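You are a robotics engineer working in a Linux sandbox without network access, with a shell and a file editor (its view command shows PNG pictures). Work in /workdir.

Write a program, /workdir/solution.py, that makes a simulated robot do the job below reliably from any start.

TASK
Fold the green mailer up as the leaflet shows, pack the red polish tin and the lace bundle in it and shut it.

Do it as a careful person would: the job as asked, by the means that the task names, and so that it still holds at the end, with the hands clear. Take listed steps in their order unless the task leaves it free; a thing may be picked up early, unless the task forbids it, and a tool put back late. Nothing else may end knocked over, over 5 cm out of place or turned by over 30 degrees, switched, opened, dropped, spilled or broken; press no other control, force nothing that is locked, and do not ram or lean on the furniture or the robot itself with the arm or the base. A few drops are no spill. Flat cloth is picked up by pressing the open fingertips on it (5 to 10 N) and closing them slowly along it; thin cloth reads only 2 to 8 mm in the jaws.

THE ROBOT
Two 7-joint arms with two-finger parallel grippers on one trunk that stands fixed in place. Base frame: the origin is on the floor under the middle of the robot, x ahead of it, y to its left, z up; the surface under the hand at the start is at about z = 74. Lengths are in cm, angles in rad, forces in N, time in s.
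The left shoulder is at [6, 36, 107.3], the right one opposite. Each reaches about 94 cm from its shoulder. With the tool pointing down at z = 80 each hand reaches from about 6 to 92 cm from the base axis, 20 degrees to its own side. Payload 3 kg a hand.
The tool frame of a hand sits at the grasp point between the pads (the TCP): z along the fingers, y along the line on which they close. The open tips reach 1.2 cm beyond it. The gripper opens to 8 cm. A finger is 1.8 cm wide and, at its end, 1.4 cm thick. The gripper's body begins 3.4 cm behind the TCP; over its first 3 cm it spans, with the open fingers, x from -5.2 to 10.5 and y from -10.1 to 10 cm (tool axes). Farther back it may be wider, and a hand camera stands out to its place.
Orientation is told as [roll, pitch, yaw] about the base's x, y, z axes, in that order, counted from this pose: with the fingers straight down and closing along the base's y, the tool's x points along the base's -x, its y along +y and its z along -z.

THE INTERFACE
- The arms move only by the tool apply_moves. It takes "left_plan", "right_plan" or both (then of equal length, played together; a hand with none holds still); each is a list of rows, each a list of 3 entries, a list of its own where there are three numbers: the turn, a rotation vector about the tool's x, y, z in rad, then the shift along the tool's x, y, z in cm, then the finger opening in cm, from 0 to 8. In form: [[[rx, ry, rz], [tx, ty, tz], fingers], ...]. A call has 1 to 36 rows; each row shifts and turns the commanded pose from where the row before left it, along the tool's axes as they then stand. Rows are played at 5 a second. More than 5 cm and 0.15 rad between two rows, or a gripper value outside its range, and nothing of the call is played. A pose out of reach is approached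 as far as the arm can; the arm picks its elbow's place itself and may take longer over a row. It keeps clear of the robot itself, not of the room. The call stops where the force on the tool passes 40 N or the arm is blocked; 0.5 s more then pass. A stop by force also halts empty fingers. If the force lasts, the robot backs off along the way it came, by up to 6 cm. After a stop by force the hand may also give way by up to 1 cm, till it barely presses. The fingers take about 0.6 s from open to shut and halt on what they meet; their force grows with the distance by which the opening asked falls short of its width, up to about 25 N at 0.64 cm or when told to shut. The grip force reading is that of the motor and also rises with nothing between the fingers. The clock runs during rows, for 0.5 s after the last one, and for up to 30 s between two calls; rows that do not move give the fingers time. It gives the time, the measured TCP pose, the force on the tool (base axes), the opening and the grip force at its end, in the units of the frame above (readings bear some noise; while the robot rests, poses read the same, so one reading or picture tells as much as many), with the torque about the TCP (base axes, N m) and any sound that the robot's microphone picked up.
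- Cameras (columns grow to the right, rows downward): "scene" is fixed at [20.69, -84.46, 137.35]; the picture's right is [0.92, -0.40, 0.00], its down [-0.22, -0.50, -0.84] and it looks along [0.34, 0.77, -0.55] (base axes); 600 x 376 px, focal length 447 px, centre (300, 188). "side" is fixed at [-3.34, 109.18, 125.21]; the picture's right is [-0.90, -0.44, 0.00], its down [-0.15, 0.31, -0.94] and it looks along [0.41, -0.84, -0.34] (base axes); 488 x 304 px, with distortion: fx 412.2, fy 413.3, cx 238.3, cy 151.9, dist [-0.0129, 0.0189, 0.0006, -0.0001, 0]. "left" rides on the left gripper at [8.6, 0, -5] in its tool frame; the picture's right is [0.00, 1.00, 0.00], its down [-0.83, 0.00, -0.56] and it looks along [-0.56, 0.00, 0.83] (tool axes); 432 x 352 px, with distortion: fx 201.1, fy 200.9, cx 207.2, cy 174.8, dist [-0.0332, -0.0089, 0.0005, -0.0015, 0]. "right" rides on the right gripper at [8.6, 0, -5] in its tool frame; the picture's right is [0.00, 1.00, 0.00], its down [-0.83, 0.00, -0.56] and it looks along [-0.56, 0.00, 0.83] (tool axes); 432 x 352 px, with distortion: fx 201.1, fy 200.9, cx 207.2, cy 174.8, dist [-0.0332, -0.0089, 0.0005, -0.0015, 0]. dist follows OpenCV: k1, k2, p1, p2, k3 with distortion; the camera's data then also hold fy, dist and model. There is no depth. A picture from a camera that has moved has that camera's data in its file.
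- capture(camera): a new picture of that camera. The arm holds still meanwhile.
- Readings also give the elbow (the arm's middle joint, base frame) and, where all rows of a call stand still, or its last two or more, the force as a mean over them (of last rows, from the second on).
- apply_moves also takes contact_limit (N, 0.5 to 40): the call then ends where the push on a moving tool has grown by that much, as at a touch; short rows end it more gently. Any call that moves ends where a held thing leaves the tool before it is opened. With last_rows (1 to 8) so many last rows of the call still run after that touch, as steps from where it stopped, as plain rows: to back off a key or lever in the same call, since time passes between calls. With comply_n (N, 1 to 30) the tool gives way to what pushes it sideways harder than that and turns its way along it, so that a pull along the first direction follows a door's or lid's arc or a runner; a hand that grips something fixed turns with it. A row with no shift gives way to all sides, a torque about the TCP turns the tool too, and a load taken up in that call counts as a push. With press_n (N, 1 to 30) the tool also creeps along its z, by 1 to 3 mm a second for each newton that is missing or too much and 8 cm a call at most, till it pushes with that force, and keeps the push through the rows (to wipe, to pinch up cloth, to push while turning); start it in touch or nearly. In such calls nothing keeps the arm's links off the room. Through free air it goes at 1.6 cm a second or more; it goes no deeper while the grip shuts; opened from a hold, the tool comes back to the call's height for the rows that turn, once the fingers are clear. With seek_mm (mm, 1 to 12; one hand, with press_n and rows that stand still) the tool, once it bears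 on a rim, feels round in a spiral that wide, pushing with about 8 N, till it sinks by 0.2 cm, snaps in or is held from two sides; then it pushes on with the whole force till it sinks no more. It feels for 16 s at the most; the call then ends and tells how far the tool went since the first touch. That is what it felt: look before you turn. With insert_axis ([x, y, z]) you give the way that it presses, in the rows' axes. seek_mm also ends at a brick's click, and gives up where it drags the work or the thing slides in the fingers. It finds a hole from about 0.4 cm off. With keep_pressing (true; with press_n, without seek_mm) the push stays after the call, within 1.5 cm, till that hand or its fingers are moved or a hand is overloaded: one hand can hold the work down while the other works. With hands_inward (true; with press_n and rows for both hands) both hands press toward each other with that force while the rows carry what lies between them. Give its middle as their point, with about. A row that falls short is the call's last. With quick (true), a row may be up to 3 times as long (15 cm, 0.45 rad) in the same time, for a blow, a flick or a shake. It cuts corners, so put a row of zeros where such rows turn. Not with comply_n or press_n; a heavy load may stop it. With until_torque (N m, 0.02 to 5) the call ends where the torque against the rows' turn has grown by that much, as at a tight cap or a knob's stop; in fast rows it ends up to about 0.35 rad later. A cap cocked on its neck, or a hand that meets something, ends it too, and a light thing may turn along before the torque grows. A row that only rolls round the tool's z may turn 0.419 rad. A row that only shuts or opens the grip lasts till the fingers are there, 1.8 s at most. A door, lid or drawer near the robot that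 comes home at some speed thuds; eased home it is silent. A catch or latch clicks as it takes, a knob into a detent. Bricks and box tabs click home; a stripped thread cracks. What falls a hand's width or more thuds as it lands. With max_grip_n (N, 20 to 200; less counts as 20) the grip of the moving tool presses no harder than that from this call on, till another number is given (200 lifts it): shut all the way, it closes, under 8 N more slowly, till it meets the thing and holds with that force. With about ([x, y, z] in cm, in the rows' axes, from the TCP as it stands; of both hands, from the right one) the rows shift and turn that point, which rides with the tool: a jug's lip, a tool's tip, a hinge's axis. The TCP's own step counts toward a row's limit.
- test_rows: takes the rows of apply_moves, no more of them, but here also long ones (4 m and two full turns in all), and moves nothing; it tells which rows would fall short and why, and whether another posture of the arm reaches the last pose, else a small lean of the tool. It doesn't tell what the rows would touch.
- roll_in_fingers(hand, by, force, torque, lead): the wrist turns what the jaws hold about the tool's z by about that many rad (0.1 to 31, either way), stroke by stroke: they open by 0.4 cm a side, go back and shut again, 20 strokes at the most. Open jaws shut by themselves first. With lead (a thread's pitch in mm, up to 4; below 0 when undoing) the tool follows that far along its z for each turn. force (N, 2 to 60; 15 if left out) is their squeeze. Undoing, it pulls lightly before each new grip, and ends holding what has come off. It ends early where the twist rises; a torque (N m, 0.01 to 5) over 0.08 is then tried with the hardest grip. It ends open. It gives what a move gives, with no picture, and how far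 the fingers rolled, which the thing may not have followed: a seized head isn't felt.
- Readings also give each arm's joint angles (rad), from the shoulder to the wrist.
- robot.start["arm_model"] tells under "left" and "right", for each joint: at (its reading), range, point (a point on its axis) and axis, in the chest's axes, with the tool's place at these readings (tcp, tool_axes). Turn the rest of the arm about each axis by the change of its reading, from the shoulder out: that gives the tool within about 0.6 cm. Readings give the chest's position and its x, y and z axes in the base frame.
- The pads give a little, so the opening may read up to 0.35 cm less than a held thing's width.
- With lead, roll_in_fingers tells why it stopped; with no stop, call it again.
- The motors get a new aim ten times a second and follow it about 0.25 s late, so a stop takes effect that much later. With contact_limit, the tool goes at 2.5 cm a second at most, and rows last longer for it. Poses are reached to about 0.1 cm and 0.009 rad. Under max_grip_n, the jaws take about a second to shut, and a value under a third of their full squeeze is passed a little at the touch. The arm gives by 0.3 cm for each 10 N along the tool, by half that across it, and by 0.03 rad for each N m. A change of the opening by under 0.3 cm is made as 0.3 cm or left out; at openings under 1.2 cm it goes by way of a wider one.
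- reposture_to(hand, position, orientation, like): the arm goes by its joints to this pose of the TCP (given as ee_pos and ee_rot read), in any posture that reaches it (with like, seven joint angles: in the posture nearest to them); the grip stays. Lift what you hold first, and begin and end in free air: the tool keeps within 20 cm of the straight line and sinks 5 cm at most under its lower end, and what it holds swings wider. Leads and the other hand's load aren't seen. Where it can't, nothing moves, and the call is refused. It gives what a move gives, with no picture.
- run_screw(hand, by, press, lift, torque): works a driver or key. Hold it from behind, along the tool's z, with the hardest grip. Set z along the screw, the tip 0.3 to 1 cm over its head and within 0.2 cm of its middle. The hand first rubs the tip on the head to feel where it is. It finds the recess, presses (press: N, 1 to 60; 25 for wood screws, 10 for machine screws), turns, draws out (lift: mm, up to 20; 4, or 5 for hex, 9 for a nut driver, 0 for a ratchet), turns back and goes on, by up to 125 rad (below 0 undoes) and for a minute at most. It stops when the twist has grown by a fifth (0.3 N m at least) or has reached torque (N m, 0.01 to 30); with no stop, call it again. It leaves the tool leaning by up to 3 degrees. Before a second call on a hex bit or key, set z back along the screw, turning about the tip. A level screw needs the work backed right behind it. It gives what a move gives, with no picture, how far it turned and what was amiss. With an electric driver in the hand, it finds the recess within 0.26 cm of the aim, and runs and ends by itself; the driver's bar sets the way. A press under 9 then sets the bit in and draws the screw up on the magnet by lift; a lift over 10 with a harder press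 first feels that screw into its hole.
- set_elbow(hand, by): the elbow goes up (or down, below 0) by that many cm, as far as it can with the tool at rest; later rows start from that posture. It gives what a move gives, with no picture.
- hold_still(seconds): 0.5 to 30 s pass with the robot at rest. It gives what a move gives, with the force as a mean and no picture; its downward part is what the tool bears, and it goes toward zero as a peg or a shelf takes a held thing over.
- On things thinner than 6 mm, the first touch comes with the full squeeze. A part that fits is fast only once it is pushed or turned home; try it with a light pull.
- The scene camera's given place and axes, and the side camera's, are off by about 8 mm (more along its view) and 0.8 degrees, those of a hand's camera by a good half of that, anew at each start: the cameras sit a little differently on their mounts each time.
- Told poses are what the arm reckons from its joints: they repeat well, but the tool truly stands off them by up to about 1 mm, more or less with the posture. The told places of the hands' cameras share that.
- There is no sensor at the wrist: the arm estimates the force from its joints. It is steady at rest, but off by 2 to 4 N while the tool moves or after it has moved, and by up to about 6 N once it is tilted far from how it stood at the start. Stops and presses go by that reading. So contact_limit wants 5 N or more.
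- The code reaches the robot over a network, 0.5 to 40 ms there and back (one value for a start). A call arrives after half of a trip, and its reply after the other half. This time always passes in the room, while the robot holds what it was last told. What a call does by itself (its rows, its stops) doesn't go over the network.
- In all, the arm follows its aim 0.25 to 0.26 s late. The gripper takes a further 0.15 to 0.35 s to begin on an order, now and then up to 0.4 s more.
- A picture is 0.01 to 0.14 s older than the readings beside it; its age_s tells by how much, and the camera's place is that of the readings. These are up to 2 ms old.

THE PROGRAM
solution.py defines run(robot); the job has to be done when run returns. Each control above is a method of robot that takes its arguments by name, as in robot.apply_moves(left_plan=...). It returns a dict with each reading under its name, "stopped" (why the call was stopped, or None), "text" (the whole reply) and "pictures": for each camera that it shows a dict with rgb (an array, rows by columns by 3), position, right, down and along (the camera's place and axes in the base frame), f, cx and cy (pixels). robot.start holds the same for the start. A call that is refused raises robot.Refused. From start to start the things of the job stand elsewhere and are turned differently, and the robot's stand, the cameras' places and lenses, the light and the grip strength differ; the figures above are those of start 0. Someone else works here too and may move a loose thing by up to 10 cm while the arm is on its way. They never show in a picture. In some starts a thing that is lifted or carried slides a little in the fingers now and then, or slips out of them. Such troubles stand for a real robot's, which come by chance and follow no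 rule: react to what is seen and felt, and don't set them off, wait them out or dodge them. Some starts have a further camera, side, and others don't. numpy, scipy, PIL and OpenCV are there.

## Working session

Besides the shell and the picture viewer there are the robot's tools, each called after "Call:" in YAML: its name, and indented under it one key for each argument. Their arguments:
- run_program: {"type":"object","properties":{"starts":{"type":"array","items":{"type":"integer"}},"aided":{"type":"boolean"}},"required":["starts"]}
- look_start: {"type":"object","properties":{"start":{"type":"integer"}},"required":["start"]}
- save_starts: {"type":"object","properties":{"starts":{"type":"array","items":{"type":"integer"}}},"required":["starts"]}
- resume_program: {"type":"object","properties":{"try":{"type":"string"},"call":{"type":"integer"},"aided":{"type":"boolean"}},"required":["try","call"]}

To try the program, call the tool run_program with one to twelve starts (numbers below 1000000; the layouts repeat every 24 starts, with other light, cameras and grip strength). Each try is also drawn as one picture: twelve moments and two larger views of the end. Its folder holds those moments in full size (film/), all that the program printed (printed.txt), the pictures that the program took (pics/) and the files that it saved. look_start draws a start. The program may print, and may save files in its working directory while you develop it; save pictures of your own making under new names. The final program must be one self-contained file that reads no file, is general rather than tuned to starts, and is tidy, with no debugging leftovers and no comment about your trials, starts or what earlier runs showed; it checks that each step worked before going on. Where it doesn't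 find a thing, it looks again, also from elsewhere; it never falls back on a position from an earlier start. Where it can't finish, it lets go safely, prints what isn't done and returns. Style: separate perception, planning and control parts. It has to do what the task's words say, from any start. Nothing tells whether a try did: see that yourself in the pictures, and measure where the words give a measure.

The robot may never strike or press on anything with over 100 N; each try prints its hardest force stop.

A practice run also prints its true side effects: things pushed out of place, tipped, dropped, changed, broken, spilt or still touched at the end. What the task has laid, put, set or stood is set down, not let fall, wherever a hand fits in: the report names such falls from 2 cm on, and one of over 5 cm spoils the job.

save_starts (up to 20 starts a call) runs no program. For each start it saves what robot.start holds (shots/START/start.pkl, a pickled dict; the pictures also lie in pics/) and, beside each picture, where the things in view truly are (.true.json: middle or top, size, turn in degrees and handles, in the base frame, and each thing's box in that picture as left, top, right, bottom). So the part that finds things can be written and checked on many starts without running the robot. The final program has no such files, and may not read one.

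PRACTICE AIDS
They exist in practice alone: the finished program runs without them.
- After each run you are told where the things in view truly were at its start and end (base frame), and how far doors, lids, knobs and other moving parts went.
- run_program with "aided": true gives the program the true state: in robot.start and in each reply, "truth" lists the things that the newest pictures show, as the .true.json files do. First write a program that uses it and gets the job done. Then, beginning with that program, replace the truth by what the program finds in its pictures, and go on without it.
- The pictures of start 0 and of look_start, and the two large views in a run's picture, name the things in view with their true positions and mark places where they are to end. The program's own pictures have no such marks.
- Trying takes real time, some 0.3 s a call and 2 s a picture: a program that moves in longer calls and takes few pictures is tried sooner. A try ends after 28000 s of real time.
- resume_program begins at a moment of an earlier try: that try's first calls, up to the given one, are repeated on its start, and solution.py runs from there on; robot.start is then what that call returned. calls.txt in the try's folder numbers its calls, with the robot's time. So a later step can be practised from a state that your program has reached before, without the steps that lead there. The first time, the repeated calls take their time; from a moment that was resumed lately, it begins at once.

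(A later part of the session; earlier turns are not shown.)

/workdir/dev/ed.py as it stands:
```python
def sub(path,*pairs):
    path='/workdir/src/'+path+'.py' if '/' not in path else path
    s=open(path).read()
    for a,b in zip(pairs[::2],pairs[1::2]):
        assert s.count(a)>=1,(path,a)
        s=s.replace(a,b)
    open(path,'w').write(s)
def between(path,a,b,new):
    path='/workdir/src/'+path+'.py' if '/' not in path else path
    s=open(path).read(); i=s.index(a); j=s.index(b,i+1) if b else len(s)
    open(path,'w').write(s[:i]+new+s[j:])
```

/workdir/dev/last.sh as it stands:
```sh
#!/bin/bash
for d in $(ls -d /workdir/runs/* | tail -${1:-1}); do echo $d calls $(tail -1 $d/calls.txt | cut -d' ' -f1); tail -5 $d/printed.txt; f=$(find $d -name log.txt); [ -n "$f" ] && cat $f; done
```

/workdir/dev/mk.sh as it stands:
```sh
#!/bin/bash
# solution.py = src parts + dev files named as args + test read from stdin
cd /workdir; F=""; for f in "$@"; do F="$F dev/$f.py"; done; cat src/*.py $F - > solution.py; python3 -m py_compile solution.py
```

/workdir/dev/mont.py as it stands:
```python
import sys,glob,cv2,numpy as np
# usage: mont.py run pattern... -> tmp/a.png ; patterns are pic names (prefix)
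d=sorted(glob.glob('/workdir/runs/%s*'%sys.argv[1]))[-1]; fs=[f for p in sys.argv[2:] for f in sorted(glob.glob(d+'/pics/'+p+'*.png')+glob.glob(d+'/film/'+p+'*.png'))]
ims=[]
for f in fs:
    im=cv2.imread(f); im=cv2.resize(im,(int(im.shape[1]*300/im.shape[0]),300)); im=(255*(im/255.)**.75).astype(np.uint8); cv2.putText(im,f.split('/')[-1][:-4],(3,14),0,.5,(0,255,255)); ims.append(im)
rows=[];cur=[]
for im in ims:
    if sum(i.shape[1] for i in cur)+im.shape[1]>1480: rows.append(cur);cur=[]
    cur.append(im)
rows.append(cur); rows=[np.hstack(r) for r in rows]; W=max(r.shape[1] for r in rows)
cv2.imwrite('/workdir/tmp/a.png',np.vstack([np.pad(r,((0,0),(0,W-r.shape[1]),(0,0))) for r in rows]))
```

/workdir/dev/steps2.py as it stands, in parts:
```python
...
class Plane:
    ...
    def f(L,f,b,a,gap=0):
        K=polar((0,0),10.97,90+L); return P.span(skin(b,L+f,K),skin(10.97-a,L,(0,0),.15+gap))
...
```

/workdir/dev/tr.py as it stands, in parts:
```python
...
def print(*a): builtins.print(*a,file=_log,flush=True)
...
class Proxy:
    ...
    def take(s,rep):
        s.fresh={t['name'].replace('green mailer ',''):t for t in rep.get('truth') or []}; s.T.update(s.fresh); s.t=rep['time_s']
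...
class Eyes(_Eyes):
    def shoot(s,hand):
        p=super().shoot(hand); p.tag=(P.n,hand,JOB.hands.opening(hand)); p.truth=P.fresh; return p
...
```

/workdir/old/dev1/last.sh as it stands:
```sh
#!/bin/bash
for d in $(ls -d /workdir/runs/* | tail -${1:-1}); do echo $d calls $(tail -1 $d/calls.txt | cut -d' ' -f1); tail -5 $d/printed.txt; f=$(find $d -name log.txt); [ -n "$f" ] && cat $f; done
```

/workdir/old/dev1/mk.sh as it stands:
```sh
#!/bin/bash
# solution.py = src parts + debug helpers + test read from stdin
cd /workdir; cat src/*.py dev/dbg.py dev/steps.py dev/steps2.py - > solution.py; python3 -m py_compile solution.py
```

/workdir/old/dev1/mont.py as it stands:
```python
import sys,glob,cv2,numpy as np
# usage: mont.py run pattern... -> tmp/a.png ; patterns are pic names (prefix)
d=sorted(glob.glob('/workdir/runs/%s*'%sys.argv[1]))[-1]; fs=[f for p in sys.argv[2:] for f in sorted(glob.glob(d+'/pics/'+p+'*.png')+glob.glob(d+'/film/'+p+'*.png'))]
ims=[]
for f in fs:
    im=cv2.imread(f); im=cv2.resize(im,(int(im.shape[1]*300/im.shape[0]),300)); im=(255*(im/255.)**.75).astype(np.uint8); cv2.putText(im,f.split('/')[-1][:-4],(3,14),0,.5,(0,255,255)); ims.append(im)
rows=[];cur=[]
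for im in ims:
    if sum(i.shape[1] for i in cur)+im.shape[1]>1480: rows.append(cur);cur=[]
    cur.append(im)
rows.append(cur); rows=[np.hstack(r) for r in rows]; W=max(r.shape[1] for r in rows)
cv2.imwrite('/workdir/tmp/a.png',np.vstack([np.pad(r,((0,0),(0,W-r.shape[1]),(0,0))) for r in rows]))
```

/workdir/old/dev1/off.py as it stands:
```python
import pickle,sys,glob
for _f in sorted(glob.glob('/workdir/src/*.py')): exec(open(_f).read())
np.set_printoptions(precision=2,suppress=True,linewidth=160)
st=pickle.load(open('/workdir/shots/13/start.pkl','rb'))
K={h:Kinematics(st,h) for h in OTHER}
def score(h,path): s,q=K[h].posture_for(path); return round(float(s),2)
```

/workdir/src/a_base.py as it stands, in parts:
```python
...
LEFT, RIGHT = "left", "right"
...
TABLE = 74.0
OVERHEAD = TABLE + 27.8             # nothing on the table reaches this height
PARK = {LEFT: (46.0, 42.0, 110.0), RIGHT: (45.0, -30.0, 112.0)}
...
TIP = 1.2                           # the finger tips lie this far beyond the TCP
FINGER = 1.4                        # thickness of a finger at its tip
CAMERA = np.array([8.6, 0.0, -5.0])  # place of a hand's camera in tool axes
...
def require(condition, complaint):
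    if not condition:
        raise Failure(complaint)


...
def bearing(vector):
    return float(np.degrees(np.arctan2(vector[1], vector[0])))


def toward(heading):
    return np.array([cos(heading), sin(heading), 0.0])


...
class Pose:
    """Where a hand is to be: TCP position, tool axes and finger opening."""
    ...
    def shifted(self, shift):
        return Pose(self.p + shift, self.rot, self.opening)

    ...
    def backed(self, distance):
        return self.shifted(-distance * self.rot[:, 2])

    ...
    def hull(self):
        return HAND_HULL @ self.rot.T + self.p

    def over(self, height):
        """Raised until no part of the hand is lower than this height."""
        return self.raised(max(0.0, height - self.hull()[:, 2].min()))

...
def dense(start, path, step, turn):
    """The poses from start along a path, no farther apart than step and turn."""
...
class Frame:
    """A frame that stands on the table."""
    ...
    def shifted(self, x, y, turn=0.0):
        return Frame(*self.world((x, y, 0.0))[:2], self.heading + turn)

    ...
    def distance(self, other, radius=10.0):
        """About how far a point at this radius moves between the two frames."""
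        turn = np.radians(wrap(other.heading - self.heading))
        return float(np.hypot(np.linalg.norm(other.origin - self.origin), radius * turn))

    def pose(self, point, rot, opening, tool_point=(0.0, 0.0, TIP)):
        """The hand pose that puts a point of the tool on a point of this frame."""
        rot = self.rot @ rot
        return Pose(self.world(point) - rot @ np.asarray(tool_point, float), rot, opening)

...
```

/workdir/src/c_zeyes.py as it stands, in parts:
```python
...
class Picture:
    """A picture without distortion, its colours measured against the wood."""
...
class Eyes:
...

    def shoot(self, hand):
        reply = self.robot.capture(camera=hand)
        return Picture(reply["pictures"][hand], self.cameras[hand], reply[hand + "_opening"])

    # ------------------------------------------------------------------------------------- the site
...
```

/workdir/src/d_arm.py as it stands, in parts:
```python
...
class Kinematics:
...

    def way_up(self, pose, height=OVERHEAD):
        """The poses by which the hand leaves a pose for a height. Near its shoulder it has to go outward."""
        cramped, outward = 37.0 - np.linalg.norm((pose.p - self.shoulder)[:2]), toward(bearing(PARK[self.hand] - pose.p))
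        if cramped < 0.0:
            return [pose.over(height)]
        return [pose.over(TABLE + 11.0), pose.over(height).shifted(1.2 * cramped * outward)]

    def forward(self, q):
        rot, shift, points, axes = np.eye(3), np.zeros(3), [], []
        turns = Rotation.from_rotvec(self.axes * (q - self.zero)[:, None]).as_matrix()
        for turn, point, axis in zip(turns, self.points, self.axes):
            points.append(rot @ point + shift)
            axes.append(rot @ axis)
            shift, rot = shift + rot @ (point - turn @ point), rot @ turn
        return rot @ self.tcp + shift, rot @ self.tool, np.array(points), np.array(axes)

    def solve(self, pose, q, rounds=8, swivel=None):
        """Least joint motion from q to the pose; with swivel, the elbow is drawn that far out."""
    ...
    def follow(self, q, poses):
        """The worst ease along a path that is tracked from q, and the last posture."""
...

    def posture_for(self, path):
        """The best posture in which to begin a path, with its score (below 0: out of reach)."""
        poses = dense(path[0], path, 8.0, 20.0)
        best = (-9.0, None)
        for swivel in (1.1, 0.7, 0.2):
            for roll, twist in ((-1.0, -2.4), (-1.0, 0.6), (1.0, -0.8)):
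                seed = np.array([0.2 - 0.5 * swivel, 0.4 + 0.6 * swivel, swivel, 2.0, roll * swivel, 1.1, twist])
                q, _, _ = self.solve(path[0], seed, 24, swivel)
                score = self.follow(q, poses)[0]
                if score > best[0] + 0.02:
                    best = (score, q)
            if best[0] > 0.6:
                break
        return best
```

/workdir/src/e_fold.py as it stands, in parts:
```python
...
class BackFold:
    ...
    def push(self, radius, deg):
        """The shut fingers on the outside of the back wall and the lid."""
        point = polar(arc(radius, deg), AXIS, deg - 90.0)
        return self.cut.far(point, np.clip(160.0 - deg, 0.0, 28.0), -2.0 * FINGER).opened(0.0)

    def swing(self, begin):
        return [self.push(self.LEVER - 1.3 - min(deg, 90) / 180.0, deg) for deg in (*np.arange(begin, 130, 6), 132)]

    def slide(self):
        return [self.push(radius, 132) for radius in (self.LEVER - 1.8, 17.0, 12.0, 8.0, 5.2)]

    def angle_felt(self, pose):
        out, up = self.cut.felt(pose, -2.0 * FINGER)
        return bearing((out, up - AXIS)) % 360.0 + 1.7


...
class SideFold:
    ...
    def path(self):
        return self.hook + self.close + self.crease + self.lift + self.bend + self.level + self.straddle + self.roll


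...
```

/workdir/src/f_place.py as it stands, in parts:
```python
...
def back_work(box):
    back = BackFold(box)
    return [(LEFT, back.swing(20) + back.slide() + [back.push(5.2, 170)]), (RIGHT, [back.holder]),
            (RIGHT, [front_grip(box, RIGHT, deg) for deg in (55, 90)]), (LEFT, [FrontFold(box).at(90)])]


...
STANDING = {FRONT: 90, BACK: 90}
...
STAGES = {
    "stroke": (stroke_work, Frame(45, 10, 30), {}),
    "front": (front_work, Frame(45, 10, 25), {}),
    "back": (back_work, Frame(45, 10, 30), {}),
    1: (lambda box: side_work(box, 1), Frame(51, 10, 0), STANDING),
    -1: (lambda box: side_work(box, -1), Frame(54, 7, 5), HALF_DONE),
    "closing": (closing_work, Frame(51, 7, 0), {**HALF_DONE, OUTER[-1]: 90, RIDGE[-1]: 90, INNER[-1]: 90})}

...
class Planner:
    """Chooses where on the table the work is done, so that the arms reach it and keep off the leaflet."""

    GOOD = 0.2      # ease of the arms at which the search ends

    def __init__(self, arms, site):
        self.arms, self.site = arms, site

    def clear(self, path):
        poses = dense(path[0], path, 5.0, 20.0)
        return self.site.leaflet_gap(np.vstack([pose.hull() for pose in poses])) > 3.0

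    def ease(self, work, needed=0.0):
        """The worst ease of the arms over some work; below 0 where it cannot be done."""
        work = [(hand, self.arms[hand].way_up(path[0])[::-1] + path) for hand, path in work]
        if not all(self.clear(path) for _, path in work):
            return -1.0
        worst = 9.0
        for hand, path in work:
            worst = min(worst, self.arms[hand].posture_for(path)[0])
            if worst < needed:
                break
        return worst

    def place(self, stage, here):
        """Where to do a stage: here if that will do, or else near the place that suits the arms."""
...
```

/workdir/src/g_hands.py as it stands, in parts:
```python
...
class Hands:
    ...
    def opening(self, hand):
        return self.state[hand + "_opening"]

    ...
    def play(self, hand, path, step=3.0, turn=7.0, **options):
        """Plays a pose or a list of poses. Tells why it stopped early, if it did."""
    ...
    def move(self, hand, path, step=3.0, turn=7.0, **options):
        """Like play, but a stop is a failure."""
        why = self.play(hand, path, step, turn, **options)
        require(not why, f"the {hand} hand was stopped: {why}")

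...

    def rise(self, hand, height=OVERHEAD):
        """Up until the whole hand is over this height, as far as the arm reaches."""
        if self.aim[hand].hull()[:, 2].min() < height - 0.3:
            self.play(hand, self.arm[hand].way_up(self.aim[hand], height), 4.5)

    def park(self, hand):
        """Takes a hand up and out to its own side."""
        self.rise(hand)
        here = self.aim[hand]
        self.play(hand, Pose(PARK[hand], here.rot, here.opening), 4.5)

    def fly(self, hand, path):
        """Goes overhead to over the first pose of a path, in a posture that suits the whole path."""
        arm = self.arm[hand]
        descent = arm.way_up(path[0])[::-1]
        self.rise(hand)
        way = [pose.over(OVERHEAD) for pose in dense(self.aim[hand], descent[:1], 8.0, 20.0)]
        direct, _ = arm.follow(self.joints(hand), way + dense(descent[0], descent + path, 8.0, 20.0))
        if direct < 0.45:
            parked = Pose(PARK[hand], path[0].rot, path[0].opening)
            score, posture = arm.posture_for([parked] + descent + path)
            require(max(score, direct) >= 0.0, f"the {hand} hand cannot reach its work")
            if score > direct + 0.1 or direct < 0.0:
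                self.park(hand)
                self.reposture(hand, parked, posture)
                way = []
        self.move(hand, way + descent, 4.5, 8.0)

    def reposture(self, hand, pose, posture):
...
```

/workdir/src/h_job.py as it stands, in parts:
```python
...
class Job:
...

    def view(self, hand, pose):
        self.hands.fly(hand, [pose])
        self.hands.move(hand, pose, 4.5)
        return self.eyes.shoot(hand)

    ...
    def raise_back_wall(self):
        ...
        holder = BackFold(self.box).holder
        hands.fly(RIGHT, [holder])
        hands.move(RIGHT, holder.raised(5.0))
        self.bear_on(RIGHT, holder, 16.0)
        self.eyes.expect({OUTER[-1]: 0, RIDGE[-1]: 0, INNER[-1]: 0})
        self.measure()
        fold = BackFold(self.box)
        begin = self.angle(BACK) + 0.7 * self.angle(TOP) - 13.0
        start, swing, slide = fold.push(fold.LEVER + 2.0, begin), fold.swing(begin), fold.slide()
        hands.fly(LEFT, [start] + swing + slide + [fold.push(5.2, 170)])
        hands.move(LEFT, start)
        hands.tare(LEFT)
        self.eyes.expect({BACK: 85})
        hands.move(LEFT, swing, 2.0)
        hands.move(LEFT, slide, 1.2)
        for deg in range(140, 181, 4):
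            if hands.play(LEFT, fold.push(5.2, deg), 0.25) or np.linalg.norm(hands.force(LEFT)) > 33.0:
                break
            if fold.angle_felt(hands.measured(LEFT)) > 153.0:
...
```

Call:
run_program:
  starts: [13]
  aided: true

```text
start 13: the program ran to its end; ended at 7 s after 7 calls; force stops 0; side effects: none; picture: runs/079_start13/film.png
truly, at the start (base frame, cm): green mailer middle [51.3, 9.3, 74.1], turned -83.0 degrees; red polish tin middle [58.0, 37.8, 75.0], turned -47.0 degrees; green mailer inside top [51.7, 9.4, 74.3], turned -83.0 degrees; lace bundle middle [46.5, -24.9, 74.8], turned -71.0 degrees; green mailer right back ear middle [61.3, -1.5, 74.1], turned to 0.0 degrees (shut 90.0, open 0.0); green mailer right inner wall middle [53.7, -10.4, 74.1], turned to 0.0 degrees (shut 90.0, open 0.0); green mailer right wall top middle [53.3, -7.0, 74.1], turned to 0.0 degrees (shut 90.0, open 0.0); green mailer right lid wing middle [70.0, 0.5, 74.1], turned to 0.0 degrees (shut 90.0, open 0.0); green mailer right outer wall middle [52.8, -3.6, 74.1], turned to -0.0 degrees (shut 90.0, open 0.0); green mailer left inner wall middle [48.8, 29.1, 74.1], turned to 0.0 degrees (shut 90.0, open 0.0); green mailer left wall top middle [49.2, 25.7, 74.1], turned to 0.0 degrees (shut 90.0, open 0.0); green mailer left back ear middle [58.4, 22.3, 74.1], turned to 0.0 degrees (shut 90.0, open 0.0); green mailer left outer wall middle [49.7, 22.2, 74.1], turned to -0.0 degrees (shut 90.0, open 0.0); leaflet middle [84.8, -32.5, 87.3], turned -77.0 degrees; green mailer left lid wing middle [67.3, 22.4, 74.1], turned to 0.0 degrees (shut 90.0, open 0.0); green mailer right front ear middle [44.1, -3.6, 74.1], turned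 to -0.0 degrees (shut 90.0, open 0.0)
truly, at the end (base frame, cm): green mailer middle [51.3, 9.3, 74.1], turned -83.0 degrees; red polish tin middle [58.0, 37.8, 75.0], turned -47.0 degrees; green mailer inside top [51.7, 9.4, 74.3], turned -83.0 degrees; lace bundle middle [46.5, -24.9, 74.8], turned -71.0 degrees; green mailer left back ear middle [58.4, 22.3, 74.1], turned to 0.0 degrees (shut 90.0, open 0.0); green mailer left outer wall middle [49.7, 22.2, 74.1], turned to -0.0 degrees (shut 90.0, open 0.0); green mailer left wall top middle [49.2, 25.7, 74.1], turned to 0.0 degrees (shut 90.0, open 0.0); green mailer left lid wing middle [67.3, 22.4, 74.1], turned to 0.0 degrees (shut 90.0, open 0.0); green mailer left inner wall middle [48.8, 29.1, 74.1], turned to 0.0 degrees (shut 90.0, open 0.0); green mailer back wall middle [60.0, 10.4, 74.1], turned to -0.0 degrees (shut 90.0, open 0.0); green mailer right inner wall middle [53.7, -10.4, 74.1], turned to 0.0 degrees (shut 90.0, open 0.0); green mailer left front ear middle [41.2, 20.2, 74.1], turned to -0.0 degrees (shut 90.0, open 0.0); green mailer lid middle [68.6, 11.5, 74.1], turned to -0.0 degrees (shut 90.0, open 0.0); green mailer right wall top middle [53.3, -7.0, 74.1], turned to 0.0 degrees (shut 90.0, open 0.0)
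truly, parts that move: green mailer right back ear turns from 90 (shut) to 0 (open) degrees: 0 at the start, 0 to 0 on the way, 0 at the end; green mailer right inner wall turns from 90 (shut) to 0 (open) degrees: 0 at the start, 0 to 0 on the way, 0 at the end; green mailer right wall top turns from 90 (shut) to 0 (open) degrees: 0 at the start, 0 to 0 on the way, 0 at the end; green mailer right lid wing turns from 90 (shut) to 0 (open) degrees: 0 at the start, 0 to 0 on the way, 0 at the end; green mailer right outer wall turns from 90 (shut) to 0 (open) degrees: -0 at the start, -0 to -0 on the way, -0 at the end; green mailer left inner wall turns from 90 (shut) to 0 (open) degrees: 0 at the start, 0 to 0 on the way, 0 at the end; green mailer left wall top turns from 90 (shut) to 0 (open) degrees: 0 at the start, 0 to 0 on the way, 0 at the end; green mailer left back ear turns from 90 (shut) to 0 (open) degrees: 0 at the start, 0 to 0 on the way, 0 at the end
```

```bash
cd /workdir; dev/last.sh
```

```text
/workdir/runs/079_start13 calls 7
== 0 find the things t0 peak0
  ~~~~~~~~~~^^^^^^^^^^^^^^^^^^^^^^^^^^^^^^
  File "solution.py", line 1295, in views
    yield self.view(hand, pose)
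          ~~~~~~~~~^^^^^^^^^^^^
  File "solution.py", line 1289, in view
    return self.eyes.shoot(hand)
           ~~~~~~~~~~~~~~~^^^^^^
  File "solution.py", line 1805, in shoot
    p=super().shoot(hand); p.tag=(P.n,hand,JOB.hands.opening(hand)); p.truth=P.fresh; return p
  File "solution.py", line 436, in shoot
    reply = self.robot.capture(camera=hand)
  File "solution.py", line 1777, in g
    s.n+=1; rep=f(**k); s.take(rep)
                        ~~~~~~^^^^^
  File "solution.py", line 1773, in take
    s.fresh={t['name'].replace('green mailer ',''):t for t in rep.get('truth') or []}; s.T.update(s.fresh); s.t=rep['time_s']
                                                                                                                ~~~^^^^^^^^^^
KeyError: 'time_s'

end 7 t7 peak3
```

```bash
cd /workdir; python3 - <<'E'
exec(open('/workdir/dev/ed.py').read())
between('c_zeyes','    def shoot(','    # ---','''    def shoot(self, hand, opening):
        return Picture(self.robot.capture(camera=hand)["pictures"][hand], self.cameras[hand], opening)

''')
sub('h_job','self.eyes.shoot(hand)','self.shoot(hand)','    def view(self, hand, pose):','''    def shoot(self, hand):
        return self.eyes.shoot(hand, self.hands.opening(hand))

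    def view(self, hand, pose):''')
sub('/workdir/dev/tr.py','def shoot(s,hand):','def shoot(s,hand,o):','super().shoot(hand)','super().shoot(hand,o)',"s.t=rep['time_s']","s.t=rep.get('time_s') or getattr(s,'__dict__').get('t',0)","s.n+=1; rep=f(**k); s.take(rep)\n","s.n+=1; rep=f(**k); s.take(rep)\n            if name=='capture': return rep\n")
E
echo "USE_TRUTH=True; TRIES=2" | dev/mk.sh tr
```

```text
(no output)
```

Call:
run_program:
  starts: [13]
  aided: true

```text
start 13: the program ran to its end; ended at 282 s after 189 calls; force stops 0; side effects: none; picture: runs/080_start13/film.png
truly, at the start (base frame, cm): green mailer middle [51.3, 9.3, 74.1], turned -83.0 degrees; red polish tin middle [58.0, 37.8, 75.0], turned -47.0 degrees; green mailer inside top [51.7, 9.4, 74.3], turned -83.0 degrees; lace bundle middle [46.5, -24.9, 74.8], turned -71.0 degrees; green mailer right back ear middle [61.3, -1.5, 74.1], turned to 0.0 degrees (shut 90.0, open 0.0); green mailer right inner wall middle [53.7, -10.4, 74.1], turned to 0.0 degrees (shut 90.0, open 0.0); green mailer right wall top middle [53.3, -7.0, 74.1], turned to 0.0 degrees (shut 90.0, open 0.0); green mailer right lid wing middle [70.0, 0.5, 74.1], turned to 0.0 degrees (shut 90.0, open 0.0); green mailer right outer wall middle [52.8, -3.6, 74.1], turned to -0.0 degrees (shut 90.0, open 0.0); green mailer left inner wall middle [48.8, 29.1, 74.1], turned to 0.0 degrees (shut 90.0, open 0.0); green mailer left wall top middle [49.2, 25.7, 74.1], turned to 0.0 degrees (shut 90.0, open 0.0); green mailer left back ear middle [58.4, 22.3, 74.1], turned to 0.0 degrees (shut 90.0, open 0.0); green mailer left outer wall middle [49.7, 22.2, 74.1], turned to -0.0 degrees (shut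 90.0, open 0.0); leaflet middle [84.8, -32.5, 87.3], turned -77.0 degrees; green mailer left lid wing middle [67.3, 22.4, 74.1], turned to 0.0 degrees (shut 90.0, open 0.0); green mailer right front ear middle [44.1, -3.6, 74.1], turned to -0.0 degrees (shut 90.0, open 0.0)
truly, at the end (base frame, cm): green mailer middle [44.8, 6.8, 74.2], turned -70.0 degrees; red polish tin middle [66.0, 44.1, 75.0], turned -46.0 degrees; green mailer inside top [45.2, 6.9, 74.3], turned -70.0 degrees; lace bundle middle [42.2, -30.1, 74.8], turned -71.0 degrees; green mailer left lid wing middle [56.0, 22.4, 80.3], turned to 0.3 degrees (shut 90.0, open 0.0); green mailer left inner wall middle [38.2, 25.6, 74.2], turned to -0.0 degrees (shut 90.0, open 0.0); green mailer left back ear middle [48.6, 20.8, 75.7], turned to 0.1 degrees (shut 90.0, open 0.0); green mailer left wall top middle [39.3, 22.3, 74.2], turned to -0.0 degrees (shut 90.0, open 0.0); green mailer right inner wall middle [51.5, -11.9, 75.0], turned to 7.0 degrees (shut 90.0, open 0.0); green mailer right front ear middle [41.9, -7.0, 76.6], turned to 0.8 degrees (shut 90.0, open 0.0); green mailer tuck flap middle [66.4, 14.4, 84.6], turned to 1.3 degrees (shut 90.0, open 0.0); green mailer left outer wall middle [40.5, 19.0, 74.2], turned to 0.5 degrees (shut 90.0, open 0.0); green mailer right wall top middle [50.4, -8.8, 74.2], turned to 7.0 degrees (shut 90.0, open 0.0); green mailer left front ear middle [33.8, 15.6, 76.6], turned to 0.0 degrees (shut 90.0, open 0.0); green mailer lid middle [59.7, 12.0, 80.2], turned to -0.1 degrees (shut 90.0, open 0.0)
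truly, parts that move: green mailer right back ear turns from 90 (shut) to 0 (open) degrees: 0 at the start, 0 to 0 on the way, 0 at the end; green mailer right inner wall turns from 90 (shut) to 0 (open) degrees: 0 at the start, 0 to 41.6 on the way, 7 at the end; green mailer right wall top turns from 90 (shut) to 0 (open) degrees: 0 at the start, 0 to 29.2 on the way, 7 at the end; green mailer right lid wing turns from 90 (shut) to 0 (open) degrees: 0 at the start, 0 to 0.4 on the way, 0.4 at the end; green mailer right outer wall turns from 90 (shut) to 0 (open) degrees: -0 at the start, -2.2 to 11.5 on the way, -0 at the end; green mailer left inner wall turns from 90 (shut) to 0 (open) degrees: 0 at the start, 0 to 0 on the way, -0 at the end; green mailer left wall top turns from 90 (shut) to 0 (open) degrees: 0 at the start, 0 to 0 on the way, -0 at the end; green mailer left back ear turns from 90 (shut) to 0 (open) degrees: 0 at the start, 0 to 0.1 on the way, 0.1 at the end
```

```bash
cd /workdir; dev/last.sh
```

```text
/workdir/runs/080_start13 calls 189
== 0 find the things t0 peak0
  cal True 12 [-0.18  0.08] -0.1
  51 tin (58.0,37.8,-47) z1.0 err [-0.22  0.12] -0
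  51 lace (46.5,-24.9,-71) z0.8 err [-0.27 -0.29] -1
  site [ 32. -59.] [100.5  76. ] (75.2,-34.6,13) (45.0,10.0,30) (45.0,7.0,20) (45.0,7.0,20) (51.0,10.0,0) (54.0,7.0,5) (48.0,7.0,-5)
== 51 break the back crease t56 peak4
  56 see -0.20,0.16,-0.1 w0.01  |  | (51.3,9.3,7) 
  60 lace (46.5,-24.9,-71) z0.8 err [-0.19  0.01] -0
  62 lace (46.5,-24.9,-71) z0.8 err [-0.12 -0.1 ] 0
  64 lace (46.5,-24.9,-71) z0.8 err [-0.12 -0.09] 0
  66 lace (46.5,-24.9,-71) z0.8 err [-0.1  -0.18] 0
  71 lace (42.2,-30.1,-71) z0.8 err [-0.22  0.01] 0
  79 tin (58.0,37.8,-47) z1.0 err [-0.12 -0.07] 0
  81 tin (58.0,37.8,-47) z1.0 err [-0.11 -0.09] 0
  83 tin (58.0,37.8,-47) z1.0 err [-0.12 -0.09] 0
  85 tin (58.0,37.8,-47) z1.0 err [-0.11 -0.1 ] 0
  90 tin (66.0,44.1,-46) z1.0 err [-0.06 -0.03] 0
  99 see -0.21,-0.07,0.0 w0.00  |  | (51.3,9.3,7)  L[1 1 2]/5.62 R[ 0 -1  0]/7.96
  104 see -0.27,-0.18,0.2 w0.00  |  | (51.3,9.3,7)  L[-2  1 12]/5.62 R[1 0 0]/7.96
  122 see -0.07,0.13,-0.1 w0.01  | riw=23 rwt=28 row=3 | (45.2,9.6,30)  R[-1 -2  1]/0.29
  137 see -0.02,0.19,0.0 w0.00  | riw=32 rwt=20 bw=33 | (45.0,9.6,30)  R[-1  1  0]/0.29
== 137 raise the front wall t193 peak21
  141 see -0.06,0.16,-0.2 w0.00  |  | (45.0,7.0,20)  R[-1  1 -2]/0.29
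  156 see -0.11,0.11,0.0 w0.00  | riw=22 rwt=13 | (45.0,7.1,20)  R[ 1  1 -1]/4.97
== 156 raise the back wall t230 peak4
  159 see -0.10,0.12,0.0 w0.00  |  | (45.0,7.1,20)  R[ 1  1 -1]/4.97
  168 see -0.10,0.12,0.1 w0.00  | riw=0 rwt=2 row=-2 fw=54 | (45.0,7.1,20)  R[-5 -3 16]/6.95
Trying to raise the back wall: the left hand cannot reach its work.
== 172 raise the back wall t256 peak17
  175 see -0.06,0.15,0.3 w0.03  |  | (44.9,6.9,20) 
  183 see -0.06,0.13,-0.1 w0.00  |  | (44.9,7.0,20)  R[-5 -1 16]/6.95
Trying to raise the back wall: the left hand cannot reach its work.
Not done: raise the back wall, fold the left ears in, lock the left wall, fold the right ears in, lock the right wall, pack the lace bundle, pack the tin, fold the tuck flap, fold the left wing, fold the right wing, shut the lid
end 189 t282 peak17
```

```bash
cd /workdir; python3 - <<'E'
exec(open('/workdir/dev/ed.py').read())
between('d_arm','    def posture_for(',None,'''    def parked(self, pose):
        return Pose(PARK[self.hand], pose.rot, pose.opening)

    def posture_for(self, path):
        """The score (below 0: out of reach) of the best posture in which to leave the parking place for a path, and that posture."""
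        ahead = dense(path[0], path, 8.0, 20.0)
        back = dense(path[0], self.way_up(path[0]) + [self.parked(path[0])], 8.0, 20.0)
        best = (-9.0, None)
        for swivel in (1.1, 0.7, 0.2):
            for roll, twist in ((-1.0, -2.4), (-1.0, 0.6), (1.0, -0.8)):
                seed = np.array([0.2 - 0.5 * swivel, 0.4 + 0.6 * swivel, swivel, 2.0, roll * swivel, 1.1, twist])
                q, _, _ = self.solve(path[0], seed, 24, swivel)
                score = self.follow(q, ahead)[0]
                if score > best[0] + 0.02:
                    on_the_way, q = self.follow(q, back)
                    best = max(best, (min(score, 1.5 * on_the_way), q), key=lambda option: option[0])
            if best[0] > 0.5:
                break
        return best

''')
between('g_hands','            parked = Pose(PARK','            require(max','''            score, posture = arm.posture_for(path)
''')
sub('g_hands','self.reposture(hand, parked, posture)','self.reposture(hand, arm.parked(path[0]), posture)','''        here = self.aim[hand]
        self.play(hand, Pose(PARK[hand], here.rot, here.opening), 4.5)''','''        self.play(hand, self.arm[hand].parked(self.aim[hand]), 4.5)''')
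sub('f_place','''        work = [(hand, self.arms[hand].way_up(path[0])[::-1] + path) for hand, path in work]
        if not all(self.clear(path) for _, path in work):''','''        if not all(self.clear(self.arms[hand].way_up(path[0])[::-1] + path) for hand, path in work):''',
'(LEFT, back.swing(20) + back.slide() + [back.push(5.2, 170)])','(LEFT, back.path(18))')
sub('e_fold','    def angle_felt(','''    def path(self, begin):
        return [self.push(self.LEVER + 2.0, begin)] + self.swing(begin) + self.slide() + [self.push(5.2, 170)]

    def angle_felt(''')
sub('h_job','''        start, swing, slide = fold.push(fold.LEVER + 2.0, begin), fold.swing(begin), fold.slide()
        hands.fly(LEFT, [start] + swing + slide + [fold.push(5.2, 170)])
        hands.move(LEFT, start)''','''        path, swing, slide = fold.path(begin), fold.swing(begin), fold.slide()
        hands.fly(LEFT, path)
        hands.move(LEFT, path[0])''')
E
cat > tmp/t.py <<'E'
exec(open('/workdir/dev/off.py').read())
for stg,(work,b,_) in STAGES.items():
    print(stg)
    for p in ((45,7,20),(45,10,30),(45,10,40),(48,10,35),(51,10,0),(54,7,5),(48,7,-5),(51,7,0)):
        if Frame(*p).distance(b,25)<14: print('  ',p,[score(h,path) for h,path in work(Frame(*p))])
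E
OMP_NUM_THREADS=1 python3 tmp/t.py
```

```text
stroke
   (45, 7, 20) [0.64, 0.51]
   (45, 10, 30) [0.55, 0.6]
   (45, 10, 40) [0.62, 0.65]
   (48, 10, 35) [0.52, 0.65]
front
   (45, 7, 20) [0.51, 0.43]
   (45, 10, 30) [0.53, 0.43]
   (45, 10, 40) [0.59, 0.46]
   (48, 10, 35) [0.56, 0.51]
   (51, 10, 0) [0.36, 0.06]
   (54, 7, 5) [0.43, 0.29]
   (48, 7, -5) [0.34, 0.05]
   (51, 7, 0) [0.39, 0.17]
back
   (45, 7, 20) [-0.03, 0.63, 0.49, 0.56]
   (45, 10, 30) [0.55, 0.66, 0.43, 0.54]
   (45, 10, 40) [0.48, 0.66, 0.41, 0.54]
   (48, 10, 35) [0.52, 0.64, 0.42, 0.58]
1
   (45, 7, 20) [-0.12, 0.29, 0.55, 0.35, 0.57]
   (51, 10, 0) [-0.03, 0.3, 0.69, 0.3, 0.59]
   (54, 7, 5) [0.04, 0.25, 0.65, 0.3, 0.61]
   (48, 7, -5) [-0.02, 0.3, 0.7, 0.34, 0.55]
   (51, 7, 0) [-0.04, 0.28, 0.67, 0.29, 0.57]
-1
   (45, 7, 20) [0.29, 0.37, 0.7, 0.39, 0.44]
   (51, 10, 0) [0.29, 0.21, 0.56, 0.48, 0.49]
   (54, 7, 5) [0.47, 0.29, 0.62, 0.51, 0.52]
   (48, 7, -5) [-0.08, 0.2, 0.56, 0.36, 0.49]
   (51, 7, 0) [0.28, 0.21, 0.58, 0.44, 0.51]
closing
   (45, 7, 20) [0.35, 0.43, -0.05, 0.64, 0.61, 0.57]
   (51, 10, 0) [0.37, 0.55, 0.45, 0.66, 0.38, 0.77]
   (54, 7, 5) [0.48, 0.52, 0.41, 0.57, 0.55, 0.52]
   (48, 7, -5) [0.35, 0.58, 0.44, 0.67, -0.02, 0.78]
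   (51, 7, 0) [0.41, 0.55, 0.43, 0.62, 0.38, 0.8]
```

```bash
cd /workdir; python3 - <<'E'
exec(open('/workdir/dev/ed.py').read())
between('d_arm','    def way_up(','    def forward(','''    def parked(self, pose):
        """The pose with this orientation that has the wrist over the parking place."""
        return Pose(np.add(PARK[self.hand], (0.0, 0.0, WRIST)), pose.rot, pose.opening).backed(-WRIST)

    def way_up(self, pose):
        """The poses by which the hand leaves a pose upward. Near its shoulder it has to go outward as well."""
        cramped = 37.0 - np.linalg.norm((pose.backed(WRIST).p - self.shoulder)[:2])
        if cramped < 0.0:
            return [pose.over(OVERHEAD)]
        outward = toward(bearing(self.parked(pose).p - pose.p))
        return [pose.over(TABLE + 11.0), pose.over(OVERHEAD).shifted(1.2 * cramped * outward)]

''')
between('d_arm','''    def parked(self, pose):
        return Pose(PARK''',None,'''    def posture_for(self, path):
        """How well the arm can follow a path (below 0: not at all), and the parked posture in which to set out."""
        way = self.way_up(path[0])[::-1]
        legs = (dense(self.parked(path[0]), [self.parked(path[0]), way[0]], 8.0, 20.0),
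                dense(way[0], way[1:] + path[:1], 8.0, 20.0), dense(path[0], path, 8.0, 20.0))
        best = (-9.0, None)
        for low, swivel, (roll, twist) in itertools.product((2, 1), (1.1, 0.7, 0.2), ((-1, -2.4), (-1, 0.6), (1, -0.8))):
            before, after = sum(legs[:low], []), sum(legs[low:], [])
            seed = np.array([0.2 - 0.5 * swivel, 0.4 + 0.6 * swivel, swivel, 2.0, roll * swivel, 1.1, twist])
            q = self.solve(before[-1], seed, 24, swivel)[0]
            score = self.follow(q, after)[0]
            if score > best[0] + 0.02:
                on_the_way, q = self.follow(q, before[::-1])
                best = max(best, (min(score, 1.5 * on_the_way), q), key=lambda option: option[0])
            if best[0] > 0.45:
                break
        return best

''')
sub('a_base','FINGER = 1.4 ','WRIST = 16.0                        # and the wrist this far behind it\nFINGER = 1.4 ')
between('g_hands','    def rise(self','    def park(self','''    def rise(self, hand):
        """Up until the whole hand is overhead, as far as the arm reaches."""
        if self.aim[hand].hull()[:, 2].min() < OVERHEAD - 0.3:
            self.play(hand, self.arm[hand].way_up(self.aim[hand]), 4.5)

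''')
E
time OMP_NUM_THREADS=1 python3 tmp/t.py
```

```text
stroke
   (45, 7, 20) [0.46, 0.51]
   (45, 10, 30) [0.55, 0.6]
   (45, 10, 40) [0.62, 0.65]
   (48, 10, 35) [0.52, 0.65]
front
   (45, 7, 20) [0.51, 0.4]
   (45, 10, 30) [0.53, 0.43]
   (45, 10, 40) [0.47, 0.46]
   (48, 10, 35) [0.56, 0.51]
   (51, 10, 0) [0.36, 0.16]
   (54, 7, 5) [0.43, 0.29]
   (48, 7, -5) [0.37, 0.15]
   (51, 7, 0) [0.39, 0.2]
back
   (45, 7, 20) [-0.03, 0.59, 0.49, 0.52]
   (45, 10, 30) [0.55, 0.66, 0.53, 0.49]
   (45, 10, 40) [0.48, 0.63, 0.41, 0.5]
   (48, 10, 35) [0.52, 0.62, 0.42, 0.53]
1
   (45, 7, 20) [0.28, 0.29, 0.48, 0.35, 0.52]
   (51, 10, 0) [0.29, 0.39, 0.48, 0.46, 0.56]
   (54, 7, 5) [0.46, 0.33, 0.65, 0.61, 0.57]
   (48, 7, -5) [0.25, 0.42, 0.48, 0.42, 0.51]
   (51, 7, 0) [0.34, 0.37, 0.45, 0.51, 0.53]
-1
   (45, 7, 20) [0.69, 0.37, 0.48, 0.76, 0.44]
   (51, 10, 0) [0.39, 0.21, 0.56, 0.48, 0.49]
   (54, 7, 5) [0.47, 0.29, 0.62, 0.51, 0.47]
   (48, 7, -5) [0.37, 0.34, 0.56, 0.57, 0.49]
   (51, 7, 0) [0.45, 0.21, 0.58, 0.75, 0.51]
closing
   (45, 7, 20) [0.35, 0.43, -0.02, 0.64, 0.61, 0.57]
   (51, 10, 0) [0.37, 0.55, 0.45, 0.66, 0.38, 0.77]
   (54, 7, 5) [0.48, 0.52, 0.57, 0.57, 0.55, 0.52]
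   (48, 7, -5) [0.35, 0.58, 0.49, 0.67, 0.25, 0.78]
   (51, 7, 0) [0.41, 0.55, 0.62, 0.62, 0.38, 0.8]
real	0m11.785s
user	0m11.702s
sys	0m0.051s
```

```bash
cd /workdir; python3 - <<'E'
exec(open('/workdir/dev/ed.py').read())
sub('f_place','Frame(45, 10, 30), {}','Frame(46, 10, 32), {}','Frame(45, 10, 25), {}','Frame(46, 10, 32), {}','Frame(51, 10, 0), STANDING','Frame(53, 8, 2), STANDING','Frame(54, 7, 5), HALF','Frame(53, 8, 2), HALF','Frame(51, 7, 0), {','Frame(53, 8, 2), {','GOOD = 0.2 ','GOOD = 0.25')
E
echo "USE_TRUTH=True; TRIES=2" | dev/mk.sh tr
```

```text
(no output)
```

Call:
run_program:
  starts: [13]
  aided: true

```text
start 13: the program ran to its end; ended at 752 s after 487 calls; force stops 0; side effects: wm wax was dropped, not set down; red polish tin was let fall 5 cm into its place; picture: runs/081_start13/film.png
truly, at the start (base frame, cm): green mailer middle [51.3, 9.3, 74.1], turned -83.0 degrees; red polish tin middle [58.0, 37.8, 75.0], turned -47.0 degrees; green mailer inside top [51.7, 9.4, 74.3], turned -83.0 degrees; lace bundle middle [46.5, -24.9, 74.8], turned -71.0 degrees; green mailer right back ear middle [61.3, -1.5, 74.1], turned to 0.0 degrees (shut 90.0, open 0.0); green mailer right inner wall middle [53.7, -10.4, 74.1], turned to 0.0 degrees (shut 90.0, open 0.0); green mailer right wall top middle [53.3, -7.0, 74.1], turned to 0.0 degrees (shut 90.0, open 0.0); green mailer right lid wing middle [70.0, 0.5, 74.1], turned to 0.0 degrees (shut 90.0, open 0.0); green mailer right outer wall middle [52.8, -3.6, 74.1], turned to -0.0 degrees (shut 90.0, open 0.0); green mailer left inner wall middle [48.8, 29.1, 74.1], turned to 0.0 degrees (shut 90.0, open 0.0); green mailer left wall top middle [49.2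, 25.7, 74.1], turned to 0.0 degrees (shut 90.0, open 0.0); green mailer left back ear middle [58.4, 22.3, 74.1], turned to 0.0 degrees (shut 90.0, open 0.0); green mailer left outer wall middle [49.7, 22.2, 74.1], turned to -0.0 degrees (shut 90.0, open 0.0); leaflet middle [84.8, -32.5, 87.3], turned -77.0 degrees; green mailer left lid wing middle [67.3, 22.4, 74.1], turned to 0.0 degrees (shut 90.0, open 0.0); green mailer right front ear middle [44.1, -3.6, 74.1], turned to -0.0 degrees (shut 90.0, open 0.0)
truly, at the end (base frame, cm): green mailer middle [52.3, 4.3, 74.1], turned -89.0 degrees; red polish tin middle [51.8, 6.6, 75.3], turned 41.0 degrees; green mailer inside top [52.7, 4.4, 74.3], turned -89.0 degrees; lace bundle middle [52.9, 1.1, 75.1], turned -149.0 degrees; green mailer right lid wing middle [58.1, -6.5, 86.0], turned to 0.9 degrees (shut 90.0, open 0.0); green mailer left lid wing middle [57.5, 15.5, 86.0], turned to 1.3 degrees (shut 90.0, open 0.0); green mailer tuck flap middle [57.6, 4.5, 94.2], turned to 1.4 degrees (shut 90.0, open 0.0); green mailer right wall top middle [52.5, -5.2, 80.5], turned to 88.8 degrees (shut 90.0, open 0.0); green mailer left wall top middle [52.1, 13.9, 80.5], turned to 88.5 degrees (shut 90.0, open 0.0); green mailer right front ear middle [49.4, -5.2, 77.2], turned to 89.5 degrees (shut 90.0, open 0.0); green mailer right outer wall middle [52.5, -5.5, 77.3], turned to 89.6 degrees (shut 90.0, open 0.0); green mailer left outer wall middle [52.1, 14.2, 77.3], turned to 89.6 degrees (shut 90.0, open 0.0); green mailer left front ear middle [48.9, 13.8, 77.2], turned to 89.5 degrees (shut 90.0, open 0.0); green mailer right inner wall middle [52.5, -4.8, 77.4], turned to 90.5 degrees (shut 90.0, open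 0.0); green mailer left inner wall middle [52.1, 13.5, 77.4], turned to 90.9 degrees (shut 90.0, open 0.0); green mailer right back ear middle [55.7, -5.1, 77.2], turned to 89.5 degrees (shut 90.0, open 0.0)
truly, parts that move: green mailer right back ear turns from 90 (shut) to 0 (open) degrees: 0 at the start, -29.1 to 161.4 on the way, 89.5 at the end; green mailer right inner wall turns from 90 (shut) to 0 (open) degrees: 0 at the start, 0 to 133.7 on the way, 90.5 at the end; green mailer right wall top turns from 90 (shut) to 0 (open) degrees: 0 at the start, -0.2 to 89.9 on the way, 88.8 at the end; green mailer right lid wing turns from 90 (shut) to 0 (open) degrees: 0 at the start, 0 to 1 on the way, 0.9 at the end; green mailer right outer wall turns from 90 (shut) to 0 (open) degrees: -0 at the start, -0.1 to 90.5 on the way, 89.6 at the end; green mailer left inner wall turns from 90 (shut) to 0 (open) degrees: 0 at the start, 0 to 123.5 on the way, 90.9 at the end; green mailer left wall top turns from 90 (shut) to 0 (open) degrees: 0 at the start, 0 to 89.8 on the way, 88.5 at the end; green mailer left back ear turns from 90 (shut) to 0 (open) degrees: 0 at the start, -29.1 to 143.4 on the way, 89.5 at the end
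```

```bash
cd /workdir; dev/last.sh | grep -v " tin \| lace "
```

```text
/workdir/runs/081_start13 calls 487
== 0 find the things t0 peak0
  cal True 12 [-0.18  0.07] -0.0
  site [ 32. -59.] [100.  76.] (75.2,-34.6,13) (46.0,10.0,32) (46.0,7.0,22) (46.0,10.0,32) (53.0,8.0,2) (53.0,8.0,7) (50.0,11.0,-8)
== 51 break the back crease t55 peak4
  56 see -0.21,0.15,-0.1 w0.01  |  | (51.3,9.3,7) 
  101 see -0.28,-0.19,0.1 w0.00  |  | (51.3,9.3,7)  L[2 2 2]/5.62 R[ 1  0 -1]/7.96
  106 see -0.29,-0.20,0.2 w0.00  |  | (51.3,9.3,7)  L[ 0  0 12]/5.62 R[ 1  0 -1]/7.96
  124 see -0.07,0.11,0.1 w0.01  | riw=29 rwt=20 row=5 | (46.3,9.9,32)  R[-1  0  1]/0.29
  141 see -0.10,0.18,0.2 w0.01  | riw=36 rwt=13 bw=34 | (46.2,9.9,32)  R[ 0  0 -1]/0.29
== 141 raise the front wall t193 peak22
  145 see -0.09,0.15,0.2 w0.01  |  | (45.8,6.8,22)  R[-1  0  0]/0.29
  161 see -0.06,0.06,-0.1 w0.01  | riw=26 rwt=8 row=2 | (46.3,10.2,32)  R[ 0  2 -1]/5.04
== 161 raise the back wall t234 peak3
  164 see -0.02,0.08,0.0 w0.01  |  | (46.3,10.2,32)  R[ 0  2 -1]/5.04
  175 see -0.02,0.17,-0.1 w0.00  | riw=0 rwt=-0 fw=53 | (46.3,10.2,32)  R[-2  0 15]/7.06
  199 see -0.07,0.16,0.1 w0.00  | lbe=-12 bw=84 rbe=-12 | (46.2,10.0,33) 
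== 199 fold the left ears in t295 peak26
  204 see -0.09,0.08,-0.0 w0.01  | rwt=4 riw=8 | (46.2,10.0,32) 
  215 see 0.12,0.04,0.8 w0.00  | fw=90 bw=81 | (53.0,7.9,2)  R[ 0 -1  2]/0.29
  240 see 0.05,0.02,0.8 w0.00 lbe+8 | bw=69 lfe=83 lbe=72 | (53.0,7.9,2)  R[ 0 -1  2]/0.29
== 240 lock the left wall t377 peak5
  243 see 0.04,0.01,0.8 w0.00  |  | (53.0,7.9,2)  R[1 1 1]/0.29
  249 see 0.06,0.02,0.7 w0.00  | bw=84 | (53.0,7.9,2)  R[0 0 0]/0.29
  255 see 0.05,0.02,0.7 w0.00  |  | (53.0,7.9,2)  R[-1  0  2]/0.29
   ! 300 stopped in row 2 (left hand): the held thing left the tool; the commanded pose is now the measured one
   ~ 307 heard: click, click
  314 see 0.04,-0.00,1.1 w0.00  | bw=88 lfe=90 liw=91 lwt=89 | (52.9,7.9,2)  R[ 0  0 -1]/0.29
== 314 fold the right ears in t492 peak31
  321 see -0.24,0.09,-0.1 w0.00  | low=90 lbe=90 | (52.9,7.9,2) 
  329 see -0.21,0.06,-0.0 w0.00  |  | (53.0,8.0,2)  L[-1 -3  2]/0.29
  356 see -0.10,0.09,0.2 w0.00  | rfe=83 rbe=82 | (53.0,7.9,2)  L[-1 -4  1]/0.29
== 356 lock the right wall t574 peak4
  359 see -0.10,0.09,0.1 w0.00  |  | (53.0,7.9,2)  L[-1 -4  1]/0.29
   ~ 381 heard: click, click
  390 see -0.20,-0.02,-0.1 w0.00  | rfe=90 riw=90 rwt=89 | (53.0,7.9,2)  L[-1 -4  1]/0.29
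  397 see -0.24,0.05,0.1 w0.00  |  | (53.0,7.9,2) 
  421 see -0.26,0.01,0.0 w0.00  |  | (53.0,7.9,2) 
   ! 434 stopped in row 5 (left hand): the force on the tool changed by as much as was asked; the commanded pose now li
Trying to pack the tin: the left hand was stopped: stopped in row 5 (left hand): the force on the tool changed by as much as was asked; the commanded pose now lies on the row's line, as far along as the tool got.
  443 see -0.19,0.01,0.2 w0.01  |  | (52.3,4.4,2) 
   ! 458 stopped in row 5 (left hand): the force on the tool changed by as much as was asked; the commanded pose now li
   ! 469 stopped in row 5 (left hand): the force on the tool changed by as much as was asked; the commanded pose now li
   ! 480 stopped in row 5 (left hand): the force on the tool changed by as much as was asked; the commanded pose now li
Not done: pack the tin, fold the tuck flap, fold the left wing, fold the right wing, shut the lid
end 487 t752 peak3
```

```bash
cd /workdir; sed -n '/^== 356/,$p' runs/081_start13/log.txt | cut -c1-150 | tail -32; ls runs/081_start13/*.pkl; ls runs/081_start13/pics | grep png | tail -24 | tr '\n' ' '; python3 dev/mont.py 081 418 419 420 421 431 442 443 455 457
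```

```text
  397 see -0.24,0.05,0.1 w0.00  |  | (53.0,7.9,2) 
  403 lace (41.9,-28.1,-71) z0.8 err [-0.13  0.06] 0
  405 lace (41.9,-28.1,-71) z0.8 err [-0.02 -0.06] 0
  407 lace (41.9,-28.1,-71) z0.8 err [-0.02 -0.09] 0
  409 lace (41.9,-28.1,-71) z0.8 err [ 0.03 -0.25] 0
  414 lace (53.6,4.7,-149) z1.1 err None
== 416 pack the tin t674 peak4
  421 see -0.26,0.01,0.0 w0.00  |  | (53.0,7.9,2) 
  425 tin (65.9,43.9,-46) z1.0 err [-0.05 -0.12] 0
  427 tin (65.9,43.9,-46) z1.0 err [-0.01 -0.1 ] 0
  429 tin (65.9,43.9,-46) z1.0 err [-0.01 -0.1 ] 0
  431 tin (65.9,43.9,-46) z1.0 err [ 0.04 -0.1 ] 0
   ! 434 stopped in row 5 (left hand): the force on the tool changed by as much as was asked; the commanded pose now li
Trying to pack the tin: the left hand was stopped: stopped in row 5 (left hand): the force on the tool changed by as much as was asked; the commanded 
== 438 pack the tin t704 peak4
  443 see -0.19,0.01,0.2 w0.01  |  | (52.3,4.4,2) 
  447 tin (51.8,6.6,41) z1.3 err None
  453 tin (51.8,6.6,41) z1.3 err None
  455 tin (51.8,6.6,41) z1.3 err None
  457 tin (51.8,6.6,41) z1.3 err None
   ! 458 stopped in row 5 (left hand): the force on the tool changed by as much as was asked; the commanded pose now li
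  464 tin (51.8,6.6,41) z1.3 err None
  466 tin (51.8,6.6,41) z1.3 err None
  468 tin (51.8,6.6,41) z1.3 err None
   ! 469 stopped in row 5 (left hand): the force on the tool changed by as much as was asked; the commanded pose now li
  475 tin (51.8,6.6,41) z1.3 err None
  477 tin (51.8,6.6,41) z1.3 err None
  479 tin (51.8,6.6,41) z1.3 err None
   ! 480 stopped in row 5 (left hand): the force on the tool changed by as much as was asked; the commanded pose now li
Trying to pack the tin: the tin could not be gripped.
Not done: pack the tin, fold the tuck flap, fold the left wing, fold the right wing, shut the lid
end 487 t752 peak3
runs/081_start13/rec.pkl
runs/081_start13/state_0.pkl
runs/081_start13/state_141.pkl
runs/081_start13/state_161.pkl
runs/081_start13/state_199.pkl
runs/081_start13/state_240.pkl
runs/081_start13/state_314.pkl
runs/081_start13/state_356.pkl
runs/081_start13/state_390.pkl
runs/081_start13/state_416.pkl
runs/081_start13/state_438.pkl
runs/081_start13/state_51.pkl
445_right.png 452_right.png 454_right.png 456_right.png 458_right.png 463_right.png 469_left.png 470_right.png 475_left.png 477_left.png 479_left.png 481_left.png 492_left.png 493_right.png 497_left.png 504_left.png 506_left.png 508_left.png 515_left.png 517_left.png 519_left.png 526_left.png 528_left.png 530_left.png Traceback (most recent call last):
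  File "/workdir/dev/mont.py", line 11, in <module>
    rows.append(cur); rows=[np.hstack(r) for r in rows]; W=max(r.shape[1] for r in rows)
                            ~~~~~~~~~^^^
    return _nx.concatenate(arrs, 1, dtype=dtype, casting=casting)
           ~~~~~~~~~~~~~~~^^^^^^^^^^^^^^^^^^^^^^^^^^^^^^^^^^^^^^^
ValueError: need at least one array to concatenate
```

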